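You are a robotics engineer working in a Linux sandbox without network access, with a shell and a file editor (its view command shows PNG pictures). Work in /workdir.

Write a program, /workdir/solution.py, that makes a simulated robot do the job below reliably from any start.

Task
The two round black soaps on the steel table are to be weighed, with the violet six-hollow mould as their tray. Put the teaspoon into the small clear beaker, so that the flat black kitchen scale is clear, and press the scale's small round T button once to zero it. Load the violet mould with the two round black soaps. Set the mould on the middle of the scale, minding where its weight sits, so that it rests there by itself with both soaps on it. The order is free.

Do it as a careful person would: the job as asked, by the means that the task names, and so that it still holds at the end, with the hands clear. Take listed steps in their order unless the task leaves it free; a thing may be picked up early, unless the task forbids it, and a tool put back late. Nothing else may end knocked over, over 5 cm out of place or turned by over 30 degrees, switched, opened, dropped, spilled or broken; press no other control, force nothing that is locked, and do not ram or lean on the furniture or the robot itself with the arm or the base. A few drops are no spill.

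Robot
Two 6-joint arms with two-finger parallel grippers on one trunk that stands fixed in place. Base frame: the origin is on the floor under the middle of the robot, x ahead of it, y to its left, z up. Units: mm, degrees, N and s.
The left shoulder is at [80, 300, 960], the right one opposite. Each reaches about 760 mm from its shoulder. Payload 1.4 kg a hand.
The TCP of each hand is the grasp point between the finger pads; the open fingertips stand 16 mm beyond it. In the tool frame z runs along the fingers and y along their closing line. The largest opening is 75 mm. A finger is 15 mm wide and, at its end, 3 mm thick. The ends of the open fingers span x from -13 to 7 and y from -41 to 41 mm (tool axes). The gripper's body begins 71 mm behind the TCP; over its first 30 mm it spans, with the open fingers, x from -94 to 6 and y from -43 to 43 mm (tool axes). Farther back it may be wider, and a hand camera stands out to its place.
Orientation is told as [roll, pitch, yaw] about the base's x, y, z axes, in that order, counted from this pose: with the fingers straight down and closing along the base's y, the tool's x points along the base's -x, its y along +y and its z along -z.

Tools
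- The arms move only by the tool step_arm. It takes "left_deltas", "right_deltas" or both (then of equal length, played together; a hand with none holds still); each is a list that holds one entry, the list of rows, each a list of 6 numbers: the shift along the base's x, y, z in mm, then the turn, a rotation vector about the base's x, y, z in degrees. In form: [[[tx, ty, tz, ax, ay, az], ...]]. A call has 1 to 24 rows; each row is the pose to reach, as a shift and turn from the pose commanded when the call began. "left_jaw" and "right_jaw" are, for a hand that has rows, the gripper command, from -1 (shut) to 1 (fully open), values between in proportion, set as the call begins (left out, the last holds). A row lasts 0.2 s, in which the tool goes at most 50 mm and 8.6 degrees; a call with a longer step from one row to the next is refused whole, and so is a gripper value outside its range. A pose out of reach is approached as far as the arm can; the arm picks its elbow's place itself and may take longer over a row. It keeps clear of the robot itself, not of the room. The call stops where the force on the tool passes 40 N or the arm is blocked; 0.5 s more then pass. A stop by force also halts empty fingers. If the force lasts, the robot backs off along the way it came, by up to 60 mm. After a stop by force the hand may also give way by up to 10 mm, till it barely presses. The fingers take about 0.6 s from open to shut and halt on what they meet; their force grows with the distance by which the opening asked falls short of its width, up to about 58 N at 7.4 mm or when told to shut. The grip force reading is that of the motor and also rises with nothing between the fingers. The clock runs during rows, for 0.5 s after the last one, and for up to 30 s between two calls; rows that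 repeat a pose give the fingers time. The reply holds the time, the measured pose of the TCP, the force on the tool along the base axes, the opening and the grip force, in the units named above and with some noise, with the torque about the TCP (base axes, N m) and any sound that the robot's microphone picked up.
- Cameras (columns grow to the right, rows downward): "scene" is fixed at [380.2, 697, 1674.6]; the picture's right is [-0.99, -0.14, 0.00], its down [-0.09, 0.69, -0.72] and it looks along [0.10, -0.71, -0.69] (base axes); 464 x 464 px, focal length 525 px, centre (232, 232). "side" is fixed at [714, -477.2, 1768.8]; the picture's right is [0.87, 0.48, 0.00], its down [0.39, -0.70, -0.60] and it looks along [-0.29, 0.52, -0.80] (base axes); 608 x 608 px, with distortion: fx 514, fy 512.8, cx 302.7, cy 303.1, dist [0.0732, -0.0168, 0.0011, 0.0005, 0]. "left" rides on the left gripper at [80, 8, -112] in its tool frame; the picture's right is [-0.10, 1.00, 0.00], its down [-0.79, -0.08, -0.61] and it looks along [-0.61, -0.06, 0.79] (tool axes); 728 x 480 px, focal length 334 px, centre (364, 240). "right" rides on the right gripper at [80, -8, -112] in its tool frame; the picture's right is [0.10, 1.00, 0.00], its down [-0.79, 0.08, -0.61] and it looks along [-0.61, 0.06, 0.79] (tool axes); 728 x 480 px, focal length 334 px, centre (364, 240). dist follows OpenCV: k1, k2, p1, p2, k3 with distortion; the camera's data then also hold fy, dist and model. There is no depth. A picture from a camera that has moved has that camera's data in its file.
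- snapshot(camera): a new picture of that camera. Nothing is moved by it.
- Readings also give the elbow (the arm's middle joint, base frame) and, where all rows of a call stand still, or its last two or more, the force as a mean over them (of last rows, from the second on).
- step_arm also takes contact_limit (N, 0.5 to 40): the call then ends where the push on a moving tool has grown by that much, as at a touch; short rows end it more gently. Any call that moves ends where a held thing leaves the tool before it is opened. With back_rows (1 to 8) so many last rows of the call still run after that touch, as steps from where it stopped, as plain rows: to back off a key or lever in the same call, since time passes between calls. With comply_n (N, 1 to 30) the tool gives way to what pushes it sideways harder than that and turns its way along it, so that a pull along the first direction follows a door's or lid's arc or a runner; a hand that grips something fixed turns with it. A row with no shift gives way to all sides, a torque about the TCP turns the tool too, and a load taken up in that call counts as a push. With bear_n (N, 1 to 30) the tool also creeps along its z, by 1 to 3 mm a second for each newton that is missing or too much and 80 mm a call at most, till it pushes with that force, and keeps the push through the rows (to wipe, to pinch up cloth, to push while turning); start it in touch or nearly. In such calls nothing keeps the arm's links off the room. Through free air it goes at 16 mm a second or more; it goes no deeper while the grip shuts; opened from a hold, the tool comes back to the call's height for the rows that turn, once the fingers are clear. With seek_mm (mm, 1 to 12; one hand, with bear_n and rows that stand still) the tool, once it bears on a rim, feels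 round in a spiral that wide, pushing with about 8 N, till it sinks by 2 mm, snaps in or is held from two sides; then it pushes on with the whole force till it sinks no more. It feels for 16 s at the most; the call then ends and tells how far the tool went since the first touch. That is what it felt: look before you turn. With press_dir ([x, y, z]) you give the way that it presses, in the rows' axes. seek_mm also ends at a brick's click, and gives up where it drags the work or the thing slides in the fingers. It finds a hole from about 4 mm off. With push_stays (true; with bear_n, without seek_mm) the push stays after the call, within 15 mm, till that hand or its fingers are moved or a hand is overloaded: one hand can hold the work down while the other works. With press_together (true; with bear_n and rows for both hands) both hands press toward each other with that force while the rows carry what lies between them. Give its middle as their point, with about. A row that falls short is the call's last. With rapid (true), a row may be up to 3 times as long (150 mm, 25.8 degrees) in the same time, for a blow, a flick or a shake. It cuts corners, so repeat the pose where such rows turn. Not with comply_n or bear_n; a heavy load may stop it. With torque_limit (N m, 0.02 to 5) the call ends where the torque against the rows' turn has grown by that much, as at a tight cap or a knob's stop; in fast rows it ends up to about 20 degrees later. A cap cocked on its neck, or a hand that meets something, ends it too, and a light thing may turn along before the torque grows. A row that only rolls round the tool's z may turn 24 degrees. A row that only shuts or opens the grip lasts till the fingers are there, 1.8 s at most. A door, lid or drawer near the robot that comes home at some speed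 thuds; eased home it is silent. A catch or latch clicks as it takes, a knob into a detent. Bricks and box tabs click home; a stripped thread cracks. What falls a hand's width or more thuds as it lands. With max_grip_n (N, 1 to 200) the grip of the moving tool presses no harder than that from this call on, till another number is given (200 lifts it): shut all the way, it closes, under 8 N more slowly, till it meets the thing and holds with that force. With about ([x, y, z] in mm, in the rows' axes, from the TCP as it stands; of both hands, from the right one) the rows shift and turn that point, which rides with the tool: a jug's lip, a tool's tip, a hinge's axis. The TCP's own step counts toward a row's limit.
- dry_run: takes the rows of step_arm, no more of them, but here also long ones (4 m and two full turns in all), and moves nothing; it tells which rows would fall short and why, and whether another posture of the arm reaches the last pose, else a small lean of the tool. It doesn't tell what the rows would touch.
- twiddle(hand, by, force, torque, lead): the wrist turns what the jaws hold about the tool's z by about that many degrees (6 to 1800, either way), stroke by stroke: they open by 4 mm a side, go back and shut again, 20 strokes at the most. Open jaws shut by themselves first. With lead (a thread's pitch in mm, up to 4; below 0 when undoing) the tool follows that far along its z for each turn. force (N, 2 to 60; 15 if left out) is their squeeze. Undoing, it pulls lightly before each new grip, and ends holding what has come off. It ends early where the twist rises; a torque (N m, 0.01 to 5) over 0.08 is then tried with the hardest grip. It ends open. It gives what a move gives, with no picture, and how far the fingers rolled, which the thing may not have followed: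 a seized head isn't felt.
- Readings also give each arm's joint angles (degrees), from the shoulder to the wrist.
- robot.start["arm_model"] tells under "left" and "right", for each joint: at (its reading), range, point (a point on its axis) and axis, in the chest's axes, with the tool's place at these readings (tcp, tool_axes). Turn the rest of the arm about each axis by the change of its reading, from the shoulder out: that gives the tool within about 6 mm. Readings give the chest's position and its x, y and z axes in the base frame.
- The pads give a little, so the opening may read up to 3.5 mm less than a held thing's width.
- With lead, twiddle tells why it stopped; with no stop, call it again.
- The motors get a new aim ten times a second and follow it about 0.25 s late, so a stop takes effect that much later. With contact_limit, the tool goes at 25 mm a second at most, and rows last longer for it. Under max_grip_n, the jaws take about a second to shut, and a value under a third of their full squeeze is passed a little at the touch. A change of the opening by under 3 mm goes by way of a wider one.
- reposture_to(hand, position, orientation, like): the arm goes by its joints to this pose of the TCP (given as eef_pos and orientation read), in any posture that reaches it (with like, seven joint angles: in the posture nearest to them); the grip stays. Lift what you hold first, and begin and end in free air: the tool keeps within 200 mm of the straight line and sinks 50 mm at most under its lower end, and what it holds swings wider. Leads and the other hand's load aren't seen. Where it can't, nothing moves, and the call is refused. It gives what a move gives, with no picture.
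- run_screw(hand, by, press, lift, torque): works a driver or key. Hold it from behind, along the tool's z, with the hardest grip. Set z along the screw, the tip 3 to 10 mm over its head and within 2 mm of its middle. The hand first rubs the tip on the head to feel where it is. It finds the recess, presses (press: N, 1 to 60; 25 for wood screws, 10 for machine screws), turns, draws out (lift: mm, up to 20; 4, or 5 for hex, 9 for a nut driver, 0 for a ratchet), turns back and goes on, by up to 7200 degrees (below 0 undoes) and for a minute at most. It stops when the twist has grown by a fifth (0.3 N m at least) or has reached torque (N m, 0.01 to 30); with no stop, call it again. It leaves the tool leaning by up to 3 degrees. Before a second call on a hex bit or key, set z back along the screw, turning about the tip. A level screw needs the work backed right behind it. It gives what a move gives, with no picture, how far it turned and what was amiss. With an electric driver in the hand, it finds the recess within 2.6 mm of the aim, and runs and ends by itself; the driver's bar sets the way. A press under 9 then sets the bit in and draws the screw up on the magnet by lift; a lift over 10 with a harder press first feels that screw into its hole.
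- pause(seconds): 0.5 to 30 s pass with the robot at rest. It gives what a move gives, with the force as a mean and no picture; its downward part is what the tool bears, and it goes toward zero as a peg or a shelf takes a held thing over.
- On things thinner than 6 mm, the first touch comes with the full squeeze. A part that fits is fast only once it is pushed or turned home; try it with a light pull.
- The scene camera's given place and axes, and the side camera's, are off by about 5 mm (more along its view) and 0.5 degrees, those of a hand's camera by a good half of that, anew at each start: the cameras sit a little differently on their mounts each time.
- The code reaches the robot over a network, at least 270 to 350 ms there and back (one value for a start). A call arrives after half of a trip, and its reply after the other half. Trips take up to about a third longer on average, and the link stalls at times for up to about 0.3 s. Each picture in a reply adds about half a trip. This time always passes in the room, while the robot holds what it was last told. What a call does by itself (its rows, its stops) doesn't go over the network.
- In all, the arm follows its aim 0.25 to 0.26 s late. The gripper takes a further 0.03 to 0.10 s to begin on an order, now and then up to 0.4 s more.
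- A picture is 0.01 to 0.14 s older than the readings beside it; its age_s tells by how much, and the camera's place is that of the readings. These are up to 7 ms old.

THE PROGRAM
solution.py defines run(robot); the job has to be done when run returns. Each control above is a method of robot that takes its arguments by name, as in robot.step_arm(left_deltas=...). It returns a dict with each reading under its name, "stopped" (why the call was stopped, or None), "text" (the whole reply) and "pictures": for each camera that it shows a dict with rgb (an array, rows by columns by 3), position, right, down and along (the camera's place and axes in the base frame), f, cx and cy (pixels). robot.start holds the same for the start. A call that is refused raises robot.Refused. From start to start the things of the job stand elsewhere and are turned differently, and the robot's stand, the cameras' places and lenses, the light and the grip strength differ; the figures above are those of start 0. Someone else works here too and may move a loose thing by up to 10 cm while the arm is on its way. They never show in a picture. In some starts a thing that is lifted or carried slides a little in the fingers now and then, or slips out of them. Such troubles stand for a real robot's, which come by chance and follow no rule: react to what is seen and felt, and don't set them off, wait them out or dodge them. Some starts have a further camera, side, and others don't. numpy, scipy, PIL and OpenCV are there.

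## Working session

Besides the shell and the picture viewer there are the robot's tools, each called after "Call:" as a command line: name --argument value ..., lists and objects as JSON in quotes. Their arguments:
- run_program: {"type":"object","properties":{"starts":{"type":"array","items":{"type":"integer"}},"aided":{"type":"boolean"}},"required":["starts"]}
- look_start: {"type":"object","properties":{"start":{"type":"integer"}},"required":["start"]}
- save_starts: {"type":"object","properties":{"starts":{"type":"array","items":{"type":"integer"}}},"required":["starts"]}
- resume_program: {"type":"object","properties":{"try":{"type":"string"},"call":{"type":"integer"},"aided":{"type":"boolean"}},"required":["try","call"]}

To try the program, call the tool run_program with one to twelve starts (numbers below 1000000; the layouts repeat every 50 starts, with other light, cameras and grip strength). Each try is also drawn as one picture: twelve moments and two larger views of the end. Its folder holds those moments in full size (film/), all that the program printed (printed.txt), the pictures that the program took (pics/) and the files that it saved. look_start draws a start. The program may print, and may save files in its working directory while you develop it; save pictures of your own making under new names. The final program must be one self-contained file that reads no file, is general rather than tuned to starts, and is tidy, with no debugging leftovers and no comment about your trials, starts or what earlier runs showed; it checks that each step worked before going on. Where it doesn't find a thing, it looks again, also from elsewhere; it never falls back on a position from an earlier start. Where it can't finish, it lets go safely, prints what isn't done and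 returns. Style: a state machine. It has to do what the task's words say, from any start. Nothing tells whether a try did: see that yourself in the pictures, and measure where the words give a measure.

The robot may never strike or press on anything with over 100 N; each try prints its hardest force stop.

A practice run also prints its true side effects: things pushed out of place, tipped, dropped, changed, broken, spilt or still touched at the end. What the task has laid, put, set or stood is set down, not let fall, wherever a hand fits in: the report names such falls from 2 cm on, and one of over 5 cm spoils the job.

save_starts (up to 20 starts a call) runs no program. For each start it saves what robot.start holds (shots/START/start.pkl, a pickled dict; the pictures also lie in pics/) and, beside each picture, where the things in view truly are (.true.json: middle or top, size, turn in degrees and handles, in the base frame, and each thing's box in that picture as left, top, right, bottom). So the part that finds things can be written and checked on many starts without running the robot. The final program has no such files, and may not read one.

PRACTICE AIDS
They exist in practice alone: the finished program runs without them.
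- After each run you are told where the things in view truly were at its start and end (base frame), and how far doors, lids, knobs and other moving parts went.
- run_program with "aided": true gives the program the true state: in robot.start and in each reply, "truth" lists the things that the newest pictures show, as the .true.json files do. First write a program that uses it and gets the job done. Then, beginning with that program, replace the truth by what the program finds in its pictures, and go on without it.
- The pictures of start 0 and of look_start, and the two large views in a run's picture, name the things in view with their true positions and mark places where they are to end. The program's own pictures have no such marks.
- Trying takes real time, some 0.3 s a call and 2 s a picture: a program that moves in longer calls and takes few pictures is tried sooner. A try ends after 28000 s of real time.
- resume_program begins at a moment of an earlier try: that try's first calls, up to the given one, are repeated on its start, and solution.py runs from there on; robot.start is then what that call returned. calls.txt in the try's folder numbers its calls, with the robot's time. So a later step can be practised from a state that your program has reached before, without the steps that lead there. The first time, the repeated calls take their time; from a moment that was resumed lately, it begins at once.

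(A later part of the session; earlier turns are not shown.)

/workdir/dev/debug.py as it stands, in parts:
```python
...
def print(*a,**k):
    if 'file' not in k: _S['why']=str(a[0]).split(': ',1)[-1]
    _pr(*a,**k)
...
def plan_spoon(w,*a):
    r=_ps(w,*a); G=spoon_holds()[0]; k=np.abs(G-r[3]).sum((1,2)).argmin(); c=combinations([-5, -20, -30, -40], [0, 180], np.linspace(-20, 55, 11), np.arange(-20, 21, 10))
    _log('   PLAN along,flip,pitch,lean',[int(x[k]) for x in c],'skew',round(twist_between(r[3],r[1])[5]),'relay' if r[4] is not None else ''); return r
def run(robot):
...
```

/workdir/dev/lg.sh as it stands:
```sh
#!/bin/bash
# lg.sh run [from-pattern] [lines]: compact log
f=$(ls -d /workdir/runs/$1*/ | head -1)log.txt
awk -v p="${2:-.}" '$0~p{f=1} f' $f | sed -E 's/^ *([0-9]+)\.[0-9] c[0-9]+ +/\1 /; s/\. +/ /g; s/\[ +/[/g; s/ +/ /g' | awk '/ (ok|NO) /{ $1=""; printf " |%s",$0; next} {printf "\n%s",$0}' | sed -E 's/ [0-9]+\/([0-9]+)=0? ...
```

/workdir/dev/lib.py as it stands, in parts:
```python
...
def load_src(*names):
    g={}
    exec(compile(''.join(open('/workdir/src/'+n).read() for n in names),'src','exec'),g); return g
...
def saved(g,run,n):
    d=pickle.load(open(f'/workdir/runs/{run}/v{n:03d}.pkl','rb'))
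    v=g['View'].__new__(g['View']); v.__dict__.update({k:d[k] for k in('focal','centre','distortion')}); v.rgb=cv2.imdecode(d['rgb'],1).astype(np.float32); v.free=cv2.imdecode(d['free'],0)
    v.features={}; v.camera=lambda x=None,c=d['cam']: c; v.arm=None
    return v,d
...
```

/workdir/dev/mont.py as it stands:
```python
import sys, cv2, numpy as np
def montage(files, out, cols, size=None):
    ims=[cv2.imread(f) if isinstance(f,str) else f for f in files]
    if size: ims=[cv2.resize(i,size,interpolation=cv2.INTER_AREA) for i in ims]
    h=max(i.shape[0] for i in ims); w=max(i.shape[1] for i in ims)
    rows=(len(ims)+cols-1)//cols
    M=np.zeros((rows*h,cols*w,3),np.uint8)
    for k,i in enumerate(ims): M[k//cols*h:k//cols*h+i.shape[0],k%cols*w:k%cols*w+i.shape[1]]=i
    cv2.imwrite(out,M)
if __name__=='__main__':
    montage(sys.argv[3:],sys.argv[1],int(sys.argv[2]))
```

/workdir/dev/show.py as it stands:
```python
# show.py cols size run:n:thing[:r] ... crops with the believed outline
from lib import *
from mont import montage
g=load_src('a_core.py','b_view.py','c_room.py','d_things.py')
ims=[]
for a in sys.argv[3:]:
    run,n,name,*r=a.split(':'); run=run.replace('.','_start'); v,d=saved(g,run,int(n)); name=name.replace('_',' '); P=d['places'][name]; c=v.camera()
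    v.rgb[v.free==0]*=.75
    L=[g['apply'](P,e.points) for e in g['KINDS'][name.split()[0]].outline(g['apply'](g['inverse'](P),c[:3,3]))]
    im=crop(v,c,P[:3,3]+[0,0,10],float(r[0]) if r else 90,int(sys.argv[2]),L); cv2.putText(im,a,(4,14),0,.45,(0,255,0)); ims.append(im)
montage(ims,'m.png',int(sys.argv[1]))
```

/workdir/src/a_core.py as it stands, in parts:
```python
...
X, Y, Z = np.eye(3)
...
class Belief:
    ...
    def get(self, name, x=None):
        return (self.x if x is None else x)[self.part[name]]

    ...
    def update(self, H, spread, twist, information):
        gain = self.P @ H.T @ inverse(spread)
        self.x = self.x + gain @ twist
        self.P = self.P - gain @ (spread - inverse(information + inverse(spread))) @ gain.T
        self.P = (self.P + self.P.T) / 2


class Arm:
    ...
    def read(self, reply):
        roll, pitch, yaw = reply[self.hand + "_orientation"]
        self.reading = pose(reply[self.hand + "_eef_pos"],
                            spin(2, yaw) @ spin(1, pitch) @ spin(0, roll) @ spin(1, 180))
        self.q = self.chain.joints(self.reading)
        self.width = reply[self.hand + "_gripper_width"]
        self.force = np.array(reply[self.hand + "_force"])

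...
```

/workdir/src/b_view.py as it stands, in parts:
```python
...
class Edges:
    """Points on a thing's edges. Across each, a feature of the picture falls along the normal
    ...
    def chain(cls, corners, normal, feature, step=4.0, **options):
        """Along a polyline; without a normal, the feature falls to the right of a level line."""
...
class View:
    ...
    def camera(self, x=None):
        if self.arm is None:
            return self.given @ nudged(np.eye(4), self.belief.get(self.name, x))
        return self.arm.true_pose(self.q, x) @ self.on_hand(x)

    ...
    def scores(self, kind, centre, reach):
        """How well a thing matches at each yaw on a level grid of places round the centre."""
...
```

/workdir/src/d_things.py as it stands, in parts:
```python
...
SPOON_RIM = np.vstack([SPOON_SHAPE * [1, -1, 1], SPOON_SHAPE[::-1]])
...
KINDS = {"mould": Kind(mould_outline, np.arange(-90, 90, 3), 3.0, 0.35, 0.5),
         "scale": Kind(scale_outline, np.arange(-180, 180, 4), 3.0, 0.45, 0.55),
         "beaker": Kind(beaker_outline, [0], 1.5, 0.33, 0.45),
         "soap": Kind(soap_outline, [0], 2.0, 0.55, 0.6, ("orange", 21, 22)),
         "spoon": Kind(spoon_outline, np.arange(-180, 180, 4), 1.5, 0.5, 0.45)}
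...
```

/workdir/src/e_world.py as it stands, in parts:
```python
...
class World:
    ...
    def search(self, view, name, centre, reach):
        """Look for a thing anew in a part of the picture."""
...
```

```bash
cd /workdir/dev; for s in 104 32 101; do echo "--$s"; grep -h "PLAN\|spot_spoon\|!!\|recover\|jaw 0\| T$\|in beaker" ../runs/027_start$s/log.txt | sed -n '1,/in beaker/p' | sed -E "s/^ *([0-9]+)\.[0-9] c([0-9]+) +/\1 /; s/\{'name.*'centre': (\[[^]]*\]).*'yaw': ([^,]*), 'tilt': ([0-9]*).*/ TRUE \1 \2 \3/; s/; the commanded.*//; s/along,flip,pitch,lean//; s/\. +/ /g; s/ +/ /g" | grep -v "!!" | cut -c1-110 | awk '/ T$/{l=$0;next} {if(l)print "    " l; l=""; print}'; done; grep -h -A1 "carry" ../runs/024_start{26,49,23}/log.txt | grep -c . ; for s in 26 49 23; do awk '/== set_mould/{f=1} f&&/-- carry/{g=1} g&&/ [lr] [0-9]+r/{print; if(++n==2)exit}' ../runs/024_start$s/log.txt; done
```

```text
--104
41 PLAN [-30, 0, 40, 0] skew 0 
    62 l 2r [568 66 935.] tilt 40 miss [ 1 -0 7.1] 0.5 w 22.5 F 10 mg 13 T
65 l jaw 0 -> 7.1
67 ===== recover the left arm was stopped: stopped in row 4 (left hand): the held thing left the tool
100 PLAN [-30, 0, 40, 0] skew 0 
    121 l 2r [566 66 934.] tilt 41 miss [ 0.8 -0.7 6.2] 0.6 w 22.2 F 6 mg 13 T
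124 l jaw 0 -> 6.3
131 ===== recover the left arm was stopped: stopped in row 24 (left hand): the held thing left the tool
175 spot_spoon True [566 292 900.1] -144 TRUE [577.0, 295.0, 907.0] -143.0 5
175 PLAN [-40, 180, 32, -20] skew -30 relay
186 ===== recover the left arm was stopped: stopped in row 3 (left hand): the force on the tool passed its lim
191 PLAN [-40, 180, 32, -20] skew -30 relay
    209 l 3r [602 292 927.] tilt 38 miss [ 2 -0.2 6.3] 0.9 w 49.2 F 8 mg 13 T
215 l jaw 0 -> 0.1
215 ===== recover the spoon is not held well (0.1 mm)
260 spot_spoon True [568 292 900.2] -144 TRUE [577.0, 295.0, 907.0] -143.0 5
260 PLAN [-40, 180, 10, 20] skew 15 relay
    279 l 3r [587 323 925.] tilt 23 miss [-1.6 -1 6 ] 0.4 w 41.5 F 7 mg 10 T
285 l jaw 0 -> 0.6
    296 l 1r [560 138 935.] tilt 23 miss [ 0.3 -1.4 2.5] 0.8 w 0.6 F 3 mg 9 T
316 spot_spoon True [568 292 900.1] -144 TRUE [576.0, 295.0, 907.0] -143.0 18
316 PLAN [-40, 180, 10, 20] skew 15 relay
    339 l 4r [590 324 925.] tilt 23 miss [1 0.2 6.3] 1.0 w 42.1 F 8 mg 10 T
344 l jaw 0 -> 0.2
344 ===== recover the spoon is not held well (0.2 mm)
391 spot_spoon True [568 292 900.] -144 TRUE [577.0, 293.0, 907.0] -143.0 5
391 PLAN [-40, 180, 10, 20] skew 15 relay
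403 ===== recover the left arm was stopped: stopped in row 3 (left hand): the force on the tool passed its lim
410 PLAN [-40, 180, 10, 20] skew 15 relay
    428 l 3r [591 324 925.] tilt 23 miss [ 2.3 -0.3 6.3] 0.8 w 41.7 F 12 mg 10 T
434 l jaw 0 -> 0.0
434 ===== recover the spoon is not held well (0.0 mm)
480 spot_spoon True [570 290 900.] -148 TRUE [579.0, 290.0, 907.0] -145.0 13
480 PLAN [-30, 180, 32, -20] skew -15 relay
    503 l 3r [596 293 926.] tilt 38 miss [ 2.6 -0.9 6.6] 0.7 w 41.6 F 9 mg 9 T
509 l jaw 0 -> 0.1
509 ===== recover the spoon is not held well (0.1 mm)
554 spot_spoon True [568 292 900.1] -144 TRUE [578.0, 292.0, 907.0] -144.0 0
554 PLAN [-40, 180, 10, 20] skew 15 relay
    576 l 3r [589 324 925.] tilt 22 miss [0.4 0 6 ] 0.2 w 41.8 F 8 mg 10 T
582 l jaw 0 -> 0.0
582 ===== recover the spoon is not held well (0.0 mm)
628 spot_spoon True [568 292 900.1] -144 TRUE [578.0, 292.0, 907.0] -144.0 0
628 PLAN [-40, 180, 10, 20] skew 15 relay
    650 l 3r [590 324 925.] tilt 23 miss [ 1.4 -0.3 6.2] 0.9 w 42.0 F 6 mg 10 T
656 l jaw 0 -> 0.1
656 ===== recover the spoon is not held well (0.1 mm)
702 spot_spoon True [570 288 900.2] -148 TRUE [581.0, 289.0, 907.0] -147.0 13
702 PLAN [-5, 180, 17, -20] skew -45 relay
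    723 l 3r [572 284 929.] tilt 27 miss [1.6 0 6.4] 0.8 w 57.0 F 8 mg 10 T
730 l jaw 0 -> 2.5
755 PLAN [-30, 180, 2, -10] skew 0 
766 ===== recover the spoon is not where it was
779 PLAN [-20, 180, 2, -20] skew 0 
    800 l 3r [559 73 940.] tilt 21 miss [-1.3 0.4 7.5] 0.5 w 22.9 F 11 mg 8 T
805 l jaw 0 -> 6.2
    834 l 1r [ 486 371 1006.] tilt 83 miss [-0.3 0.7 0.1] 0.2 w 2.2 F 2 mg 20 T
846 in beaker True
--32
42 PLAN [-5, 0, 10, 20] skew 30 relay
    63 l 3r [586 195 942.] tilt 22 miss [-0.1 0.1 6.8] 0.3 w 36.9 F 5 mg 6 T
69 l jaw 0 -> 1.8
73 ===== recover the left arm was stopped: stopped in row 8 (left hand): the held thing left the tool
107 PLAN [-20, 180, 10, 20] skew 0 
    132 l 2r [562 189 938.] tilt 23 miss [-0.3 0.3 8.6] 0.5 w 22.0 F 5 mg 15 T
135 l jaw 0 -> 2.1
137 ===== recover the beaker is out of reach with this grip
    142 l 1r [563 189 936.] tilt 23 miss [ 0.4 -0.2 2.6] 0.6 w 2.1 F 11 mg 15 T
155 PLAN [-30, 180, 17, 20] skew 0 
165 ===== recover the spoon is not where it was
175 PLAN [-5, 180, 40, 0] skew -15 relay
    198 l 2r [629 166 934.] tilt 41 miss [ 2 -0.3 7.2] 0.7 w 30.2 F 9 mg 12 T
201 l jaw 0 -> 4.8
    213 l 2r [561 178 937.] tilt 40 miss [ 3.2 -0 5.6] 0.7 w 4.6 F 7 mg 11 T
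220 PLAN [-5, 0, 2, 20] skew 30 relay
    241 l 2r [566 185 942.] tilt 21 miss [ 0.6 -0.3 6.5] 0.6 w 37.8 F 5 mg 17 T
247 l jaw 0 -> 6.1
    258 l 2r [554 160 936.] tilt 20 miss [-0.3 0.6 4 ] 0.3 w 6.1 F 8 mg 10 T
265 PLAN [-20, 180, 10, -20] skew 0 
276 ===== recover the spoon is not where it was
287 PLAN [-20, 180, 10, -20] skew 0 
299 ===== recover the spoon is not where it was
309 PLAN [-30, 180, 17, -20] skew 0 
    334 l 3r [562 125 939.] tilt 27 miss [-0.1 0.2 6.2] 0.2 w 21.9 F 8 mg 14 T
338 l jaw 0 -> 0.1
338 ===== recover the spoon is not held well (0.1 mm)
377 PLAN [-20, 0, 32, 10] skew 0 relay
    399 l 2r [579 156 937.] tilt 34 miss [-1.5 0 8.8] 0.6 w 22.7 F 5 mg 14 T
402 l jaw 0 -> 2.0
    412 l 3r [556 180 940.] tilt 35 miss [ 5.5 -0.1 7.4] 1.8 w 2.0 F 4 mg 18 T
419 PLAN [-20, 0, 40, 0] skew 0 relay
    442 l 2r [551 195 934.] tilt 41 miss [ 0.3 -0.6 6.8] 0.6 w 21.7 F 8 mg 21 T
444 l jaw 0 -> 6.4
    454 l 2r [553 181 934.] tilt 40 miss [ 0.9 -0.2 2.6] 0.6 w 6.3 F 6 mg 13 T
461 PLAN [-30, 180, -20, 0] skew 0 
    484 l 2r [551 189 936.] tilt 20 miss [-0.2 -0.3 8.1] 0.7 w 21.9 F 7 mg 7 T
487 l jaw 0 -> 7.1
    506 l 1r [ 638 380 1015.] tilt 70 miss [-0.5 -0.2 -1.1] 0.2 w 7.1 F 5 mg 25 T
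518 in beaker True
--101
41 PLAN [-5, 180, 47, 0] skew -15 relay
    65 l 2r [630 103 933.] tilt 49 miss [ 6.1 -1.8 7.1] 2.1 w 29.3 F 4 mg 12 T
69 l jaw 0 -> 6.0
    79 l 2r [512 170 934.] tilt 48 miss [2 0.6 3.6] 0.6 w 6.0 F 3 mg 22 T
87 PLAN [-30, 180, 10, 10] skew 0 
    106 l 3r [530 187 937.] tilt 14 miss [-0.3 -0.1 5.6] 0.2 w 22.8 F 6 mg 11 T
111 l jaw 0 -> 5.9
126 ===== recover the left arm was stopped: stopped in row 11 (left hand): the held thing left the tool
170 spot_spoon False
182 spot_spoon False
182 in beaker True
26
 426.3 c260    r 20r [ 480. -220. 1085.] tilt 51 miss [-0.2  0.3  0.2] 0.6 w 18.9 F 7 mg 21 
 432.3 c262    r 21r [ 542.   -3. 1042.] tilt 44 miss [ -7.3  -5.1 -53. ] 8.7 w 18.9 F 3 mg -3  [ 0.1 -0.5 -7.9 -0.3  0.2 -0. ] [ 0.2  0.   0.4 -0.4  0.3  0.3]
 398.9 c233    l 25r [ 516.  -32. 1102.] tilt 54 miss [  0.   -0.3 -19.8] 2.5 w 19.1 F 10 mg -1  [-0.   1.4 -6.3  2.5 -0.1 -0.2] [ 0.2  0.6 -0.4  0.4  0.2 -0. ]
 404.9 c235    l 22r [ 588.  188. 1086.] tilt 51 miss [1.  0.9 1.4] 0.6 w 19.1 F 4 mg 4 
```

```bash
cd /workdir/dev; for s in 32 104 23; do grep -h -B7 "recover the spoon is not where" ../runs/027_start$s/log.txt | grep "pic\|spoon [0-9]" | sed -E 's/^ *[0-9.]+ c[0-9]+ +//' | tr '\n' '|' | sed 's/pic/\npic/g'; echo; done
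```

```text
pic 28 left|NO spoon 2/70=0.03 s0 err [-67.5  16.5] -5|NO spoon 2/69=0.03 s0 err [-67.5  16.5] -5|
pic 40 left|NO spoon 21/71=0.30 s2 err [-5.1 10.8] 177|NO spoon 28/70=0.40 s0 err [-5.1 10.8] 177|
pic 44 left|NO spoon 18/63=0.29 s2 err [-5.1 10.5] 177|NO spoon 27/71=0.38 s0 err [-5.1 10.5] 177|

pic 124 left|NO spoon 8/68=0.12 s0 err [-45.4  32.4] -1|NO spoon 4/68=0.06 s0 err [-45.4  32.4] -1|

pic 14 left|NO spoon 0/90=0.00 s0 err [ 91.7 -20.4] 15|NO spoon 14/93=0.15 s1 err [ 91.7 -20.4] 15|
```

```bash
cd /workdir/dev; ./lg.sh 027_start32 "^ 25[0-9].*jaw" 60 | grep "pic\|cand\|==" | sed 's/| [okNO]* \(mould\|soap\|beaker\)[^|]*//g' | cut -c1-200 | head -24; python3 show.py 4 300 027.32:38:spoon 027.32:39:spoon 027.32:40:spoon 027.32:43:spoon 027.32:44:spoon 027.32:47:spoon 027.32:48:spoon 027.32:49:spoon
```

```text
(no output)
```

View /workdir/dev/m.png

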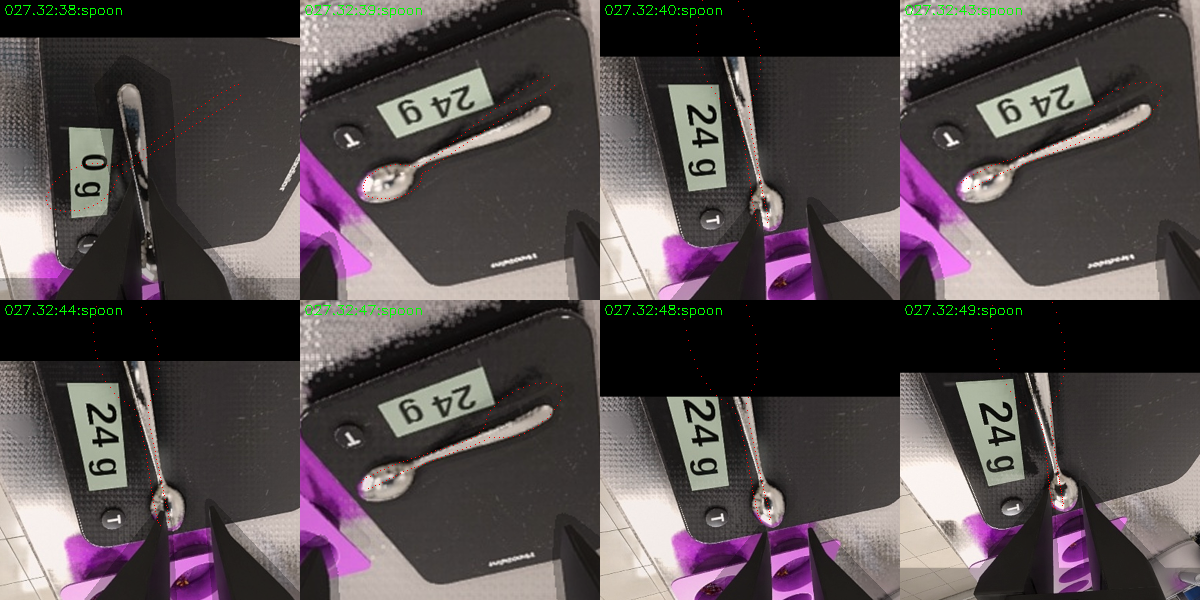

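```bash
cd /workdir/dev; grep -h -A7 "pic \(39\|43\|47\) " ../runs/027_start32/log.txt | grep "pic\|spoon" | cut -c1-200; cat > d5.py <<'E'
from lib import *
g=load_src('a_core.py','b_view.py','c_room.py','d_things.py','e_world.py')
from types import SimpleNamespace as NS
G=NS(**g)
for n in (39,43,47):
    v,d=saved(g,'027_start32',n); t=d['truth']['teaspoon'][0]; print({k:t[k] for k in('centre','yaw','tilt','size','foot_top_z')},np.linalg.norm(v.camera()[:3,3]-t['centre']))
    grid,S=v.scores(G.KINDS['spoon'],np.r_[t['centre'][:2],918],(30,30)); b=S.max((1,2)); Y=G.KINDS['spoon'].yaws
    print([(int(Y[k]),round(float(b[k]),2)) for k in np.argsort(-b)[:6]])
E
python3 d5.py
```

```text
 265.9 c132   pic 39 left
 265.9 c132       cand spoon [(0.58, [560.0, 152.0, 917.0]), (0.42, [557.0, 208.0, 917.0]), (0.38, [542.0, 73.0, 917.0])]
 265.9 c132       ok spoon 59/100=0.59 s0 err [-5.1 10.8] 177
 287.4 c140   pic 43 left
 287.4 c140       cand spoon [(0.58, [559.0, 153.0, 917.0]), (0.44, [556.0, 209.0, 917.0]), (0.38, [542.0, 73.0, 917.0])]
 287.4 c140       ok spoon 58/100=0.58 s0 err [-5.1 10.5] 177
 309.6 c148   pic 47 left
 309.6 c148       cand spoon [(0.58, [559.0, 153.0, 917.0]), (0.44, [556.0, 206.0, 917.0]), (0.38, [532.0, 74.0, 917.0])]
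 309.6 c148       ok spoon 61/100=0.61 s0 err [-5.2 10.3] 177
{'centre': [564.0, 142.0, 926.0], 'yaw': -76.0, 'tilt': 176, 'size': [140.0, 29.0, 14.0], 'foot_top_z': [915.0, 937.0]} 291.8092231212335
[(100, 0.57), (-92, 0.55), (104, 0.49), (-88, 0.49), (-96, 0.47), (-76, 0.44)]
{'centre': [564.0, 142.0, 926.0], 'yaw': -76.0, 'tilt': 176, 'size': [140.0, 29.0, 14.0], 'foot_top_z': [915.0, 937.0]} 287.9265881472743
[(100, 0.58), (-92, 0.57), (-96, 0.5), (104, 0.49), (-88, 0.46), (-76, 0.44)]
{'centre': [564.0, 142.0, 926.0], 'yaw': -76.0, 'tilt': 176, 'size': [140.0, 29.0, 14.0], 'foot_top_z': [915.0, 937.0]} 288.57411578517906
[(100, 0.58), (-92, 0.55), (-96, 0.51), (104, 0.49), (-88, 0.45), (-76, 0.43)]
```

```bash
cd /workdir/dev; cat > d5.py <<'E'
from lib import *
g=load_src('a_core.py','b_view.py','c_room.py','d_things.py','e_world.py')
from types import SimpleNamespace as NS
G=NS(**g)
for n in (39,40,48,49):
  v,d=saved(g,'027_start32',n); t=d['truth']['teaspoon'][0]; o=''
  for s in (-.07,0,.07):
    R=G.SPOON_RIM.copy(); R[:,2]=15-R[:,2]+s*R[:,0]+(1 if s else 0)
    E=[G.Edges.chain(R,None,'light',3)]
    K=G.KINDS['spoon']._replace(outline=lambda eye:E,yaws=np.arange(-100,-50,2))
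    grid,S=v.scores(K,np.r_[t['centre'][:2],918],(20,20)); k,i,j=np.unravel_index(S.argmax(),S.shape); o+=f' | {s} {S.max():.2f} {K.yaws[k]} {grid[i,j,:2]-t["centre"][:2]}'
  print(n,o, d['places']['scale'][:2,3]-d['truth']['scale'][0]['centre'][:2])
E
python3 d5.py; python3 - <<'E'
import pickle,glob
for f in sorted(glob.glob('/workdir/runs/02[2-7]_*/v*.pkl')):
    d=pickle.load(open(f,'rb')); t=d['truth'].get('teaspoon')
    if t and 'tilt' in t[0] and t[0]['tilt']>160 and t[0]['centre'][2]<930 and d['camera'] in('left','right') and not any(a[2] for a in d['arms'].values()): print(f[14:].replace('_start','.').replace('/v',':')[:-4],t[0]['tilt'],int(t[0]['centre'][2]),end='; ')
E
```

```text
39  | -0.07 0.82 -74 [0.  4.5] | 0 0.80 -80 [0. 9.] | 0.07 0.74 -82 [-1.5 13.5] [-0.5  5.2]
40  | -0.07 0.63 -76 [-1.5  4.5] | 0 0.58 -78 [-1.5  1.5] | 0.07 0.56 -78 [-3.  6.] [-0.4  5.2]
48  | -0.07 0.57 -76 [0. 3.] | 0 0.51 -78 [0.  1.5] | 0.07 0.48 -78 [-1.5  7.5] [-0.4  5.2]
49  | -0.07 0.50 -74 [0.  4.5] | 0 0.44 -74 [1.5 0. ] | 0.07 0.40 -78 [-1.5  7.5] [-0.4  5.2]
026.98:020 176 908; 026.98:021 176 908; 026.98:024 176 908; 026.98:025 176 908; 026.98:028 176 908; 026.98:029 176 908; 027.32:018 176 926; 027.32:019 176 926; 027.32:020 176 926; 027.32:021 176 926; 027.32:022 176 926; 027.32:023 176 926; 027.32:024 176 926; 027.32:027 176 926; 027.32:028 176 926; 027.32:031 176 926; 027.32:032 176 926; 027.32:033 176 926; 027.32:035 176 926; 027.32:036 176 926; 027.32:037 176 926; 027.32:039 176 926; 027.32:040 176 926; 027.32:043 176 926; 027.32:044 176 926; 027.32:047 176 926; 027.32:048 176 926; 027.32:049 176 926; 
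```

```bash
cd /workdir/dev; cat > slips.py <<'E'
import pickle,glob,re,sys,numpy as np
n=0
for f in sorted(glob.glob(f'/workdir/runs/{sys.argv[1]}_*/log.txt')):
    L=open(f).read().split('\n'); st=''; n+=1; t0=0
    for i,l in enumerate(L):
        m=re.search(r'===== (\w+)',l)
        if m and m[1]!='recover': st=m[1]
        m=re.search(r'-- take \w+ (\w+)',l)
        if m: thing=m[1]
        if 'jaw 0 ->' in l: t0=float(l.split()[0]); w=l.split()[-1]
        if '!!' in l and 'left the tool' in l:
            at=re.search(r'\[(.*?)\]',[x for x in L[i:i+4] if ' tilt ' in x and 'miss' in x][0])[1]
            P=[int(re.search(r'pic (\d+)',x)[1]) for x in L[i:] if re.search(r'pic \d+ (scene|side)',x)][:2]; T={}
            for p in P: T.update(pickle.load(open(f[:-7]+f'v{p:03d}.pkl','rb'))['truth'])
            t=T.get('teaspoon' if thing=='spoon' else thing,[{}])
            c=lambda k:np.array(T[k][0]['centre'][:2]) if k in T and 'centre' in T[k][0] else np.full(2,np.nan)
            print(f[14:-8].replace('_start','.'),st,thing,'w',w,f'+{float(l.split()[0])-t0:.0f}s hand',at.replace('.','').split(),'->',[(x.get('centre'),x.get('tilt')) for x in t],*(['beaker',(c('teaspoon')-c('beaker')).round()] if thing=='spoon' else []))
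print(n,'runs')
E
python3 slips.py '02[0-47]' | tr -d "'"
```

```text
020.0 load_soap soap w 63.2 +2s hand [599, -279, 972] -> [([480.0, -280.0, 912.0], 0), ([616.0, -307.0, 912.0], 0)]
020.1 clear_scale spoon w 6.6 +5s hand [543, 180, 986] -> [([593.0, 123.0, 925.0], 13)] beaker [ 138. -319.]
020.12 load_soap soap w 62.3 +6s hand [554, -187, 976] -> [([480.0, -330.0, 912.0], 0), ([554.0, -175.0, 938.0], 31)]
022.3 clear_scale spoon w 6.4 +4s hand [516, 43, 974] -> [([538.0, 71.0, 925.0], 18)] beaker [  71. -152.]
022.44 insert_spoon spoon w 7.2 +3s hand [557, 192, 962] -> [([243.0, 66.0, 39.0], 34)] beaker [-343. -378.]
023.35 survey spoon w 2.0 +173s hand [501, 136, 977] -> [(None, None)] beaker [nan nan]
023.35 survey spoon w 2.0 +413s hand [504, 143, 955] -> [(None, None)] beaker [nan nan]
023.35 survey spoon w 2.0 +787s hand [506, 134, 977] -> [(None, None)] beaker [nan nan]
023.39 survey spoon w 2.0 +180s hand [587, 95, 949] -> [([615.0, 90.0, 925.0], 18)] beaker [  94. -265.]
023.39 survey spoon w 2.0 +642s hand [598, 107, 968] -> [([615.0, 90.0, 925.0], 18)] beaker [  94. -265.]
023.48 survey spoon w 2.0 +117s hand [501, 80, 973] -> [([512.0, 91.0, 925.0], 18)] beaker [  53. -243.]
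023.48 survey spoon w 2.0 +182s hand [491, 75, 972] -> [([501.0, 94.0, 925.0], 13)] beaker [  42. -240.]
023.48 survey spoon w 2.0 +1076s hand [523, 59, 950] -> [(None, None)] beaker [nan nan]
023.5 survey spoon w 2.0 +99s hand [530, 207, 960] -> [([554.0, 184.0, 925.0], 18)] beaker [  81. -239.]
023.5 survey spoon w 2.0 +163s hand [539, 209, 936] -> [([554.0, 184.0, 925.0], 18)] beaker [  81. -239.]
023.5 survey spoon w 2.0 +164s hand [539, 209, 936] -> [([554.0, 184.0, 925.0], 18)] beaker [  81. -239.]
023.5 survey spoon w 2.0 +610s hand [589, 209, 949] -> [([592.0, 137.0, 925.0], 13)] beaker [ 119. -286.]
023.5 survey spoon w 2.0 +755s hand [595, 195, 937] -> [([592.0, 137.0, 925.0], 13)] beaker [ 119. -286.]
023.5 survey spoon w 2.0 +887s hand [586, 197, 968] -> [([561.0, 168.0, 925.0], 18)] beaker [  88. -255.]
024.23 insert_spoon spoon w 6.6 +6s hand [672, 256, 1051] -> [([657.0, 221.0, 924.0], 18)] beaker [ -31. -112.]
024.3 load_soap soap w 62.5 +6s hand [503, -306, 974] -> [([492.0, -342.0, 912.0], 0), ([528.0, -141.0, 942.0], 0)]
024.49 insert_spoon spoon w 6.4 +5s hand [544, 90, 1032] -> [([555.0, 74.0, 925.0], 5)] beaker [ -34. -155.]
024.49 load_soap soap w 63.2 +6s hand [493, -336, 970] -> [([487.0, -364.0, 912.0], 0), ([525.0, -142.0, 942.0], 0)]
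024.49 load_soap soap w 62.4 +3s hand [491, -363, 976] -> [([489.0, -362.0, 912.0], 0), ([525.0, -142.0, 942.0], 0)]
027.101 insert_spoon spoon w 5.9 +16s hand [460, 441, 1008] -> [([466.0, 436.0, 962.0], 127)] beaker [10. -7.]
027.104 clear_scale spoon w 7.1 +2s hand [568, 67, 965] -> [([609.0, 73.0, 925.0], 5)] beaker [  94. -234.]
027.104 insert_spoon spoon w 6.3 +7s hand [497, 243, 1121] -> [([577.0, 295.0, 907.0], 5)] beaker [ 64. -15.]
027.23 set_mould mould w 18.9 +12s hand [584, 153, 1098] -> [([666.0, 77.0, 933.0], 0)]
027.32 clear_scale spoon w 1.8 +4s hand [576, 181, 978] -> [([561.0, 170.0, 926.0], 176)] beaker [ -85. -211.]
56 runs
```

```bash
cd /workdir/dev; cat exp_grip.py exp_drop.py
```

```text
import random
def run(robot):
    J=Job(_R(robot)); w=J.world; J.rise(); J.survey(); arm=w.arms['left']; rs=random.Random(int(w.place('spoon')[0,3]*1000))
    mode=[None]; sj=Arm.set_jaw
    def set_jaw(s,width,**k):
        if width==0 and mode[0]=='P': return sj(s,6.3,max_grip_n=200)
        if width==0: k['max_grip_n']=mode[0]; s.step([np.zeros(6)]*(5 if mode[0]>8 else 14),jaw=0,**k); return
        return sj(s,width,**k)
    Arm.set_jaw=set_jaw
    HANDLING['spoon']=HANDLING['spoon']._replace(widths=(-1,30))
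    def tr(): J.world.robot.snapshot(camera='scene'); t=_truth('spoon',np.zeros(3)); return t or (J.world.robot.snapshot(camera='side') and _truth('spoon',np.zeros(3)))
    home=w.place('spoon'); R=open('res.txt','w')
    for n in range(36):
        try:
            mode[0]=[30,12,6,'P'][n%4]
            for _ in range(200):
                al,flip,pitch,lean=rs.choice([-40,-30,-30,-20]),rs.choice([0,180]),rs.choice([20,30,40,50]),rs.choice([-20,-10,0,10,20])
                g=grounded(pinch(al*X,spin(0,lean)@hand_turn(flip,pitch),[0,0,12])[None],9); T=w.place('spoon')@g
                if strain(arm,w.room('spoon'),hand_balls(24),T,shifted(T,25*Z))[0]<7: break
            else: break
            t0=tr(); J.take(arm,'spoon',g[0]); w0=arm.width; gf=arm.reply['left_grasp_force']
            def rel():
                t=tr(); T=arm.true_pose()@arm.held.frame
                return f"off {((np.array(t['centre'])-apply(T,[0,0,7]))@T[:3,:3]).round()} dyaw {wrap(t['yaw']-heading(T[:3,0])):.0f} tilt {t.get('tilt')}" if t else '?'
            st=arm.follow(arm.line_to(arm.raised(arm.true_pose(),30),10)); a=rel(); w1=arm.width
            if not st: st=arm.follow([arm.q]*20)
            print(mode[0],al,flip,pitch,lean,'was',t0 and t0.get('tilt'),'w',w0,w1,arm.width,'F',gf,a,'->',rel().split('tilt')[-1],'LEFT' if st else '',file=R,flush=True)
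            if st: J.put_back(arm); J.lift_off(arm)
            else:
                o=arm.held.origin; goal=pose(home[:3,3],o[:3,:3]); T=goal@inverse(arm.held.frame)
                J.set_down(arm,goal if arm.margin(T)>3 else o)
            J.find('spoon')
        except Setback as e:
            print('  x',e,file=R,flush=True); J.setback=Setback('','spoon')
            try: J.recover()
            except Setback: break
    _log('end')

def run(robot):
    J=Job(_R(robot)); w=J.world; J.rise(); J.survey(); rs=np.random.RandomState(int(w.place('spoon')[0,3]*1000)); _log('REF',_S['n']-1)
    for k in range(4):
        try:
            arm,grip,opening,hold,spot=plan_spoon(w,[])
            J.park(J.other(arm))
            if k: J.confirm=lambda arm,name:w.look(arm.hand)
            J.take(arm,'spoon',grip,max(opening,34) if k else opening,hold); arm.move(arm.raised(arm.true_pose(),25),10)
            n=3000; P=np.c_[rs.uniform(480,660,n),rs.uniform(w.place('scale')[1,3]+110,420,n),np.full(n,900.)]; S=pose(P,spin(2,rs.uniform(0,360,n)))
            spine=apply(S,np.linspace([-70,0,0],[70,0,0],7)); ok=(w.over('beaker',spine).min(1)>12)&(w.over('scale',spine).min(1)>(8 if k<3 else -30))
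            T=shifted(S@hold,45*Z); ok&=strain(arm,w.room('spoon'),whole_hand(30),T,shifted(T,30*Z))<2
            if ok.any(): J.travel(arm,T[ok.argmax()])
            J.let_go(arm,40); J.lift_off(arm)
        except Setback as e:
            _log('x',e)
            for a in J.arms:
                if a.held: J.let_go(a,40)
        for a in J.arms: J.park(a)
        w.known.discard('spoon'); [w.check(v) for v in w.overview()]; _log('DROP',_S['n']-1)
        t=_truth('spoon',np.zeros(3)); b=_truth('scale',np.zeros(3)) or _truth('beaker',np.zeros(3))
        if not t: break
        o=w.place('scale' if 'scale' in _S['truth'] else 'beaker')[:3,3]-b['centre']; o[2]=0
        w.put('spoon',pose(np.array(t['centre'])+o,spin(2,t['yaw'])),0.5); _log('truth',t['centre'],t['yaw'],t.get('tilt'))
    _log('end')
```

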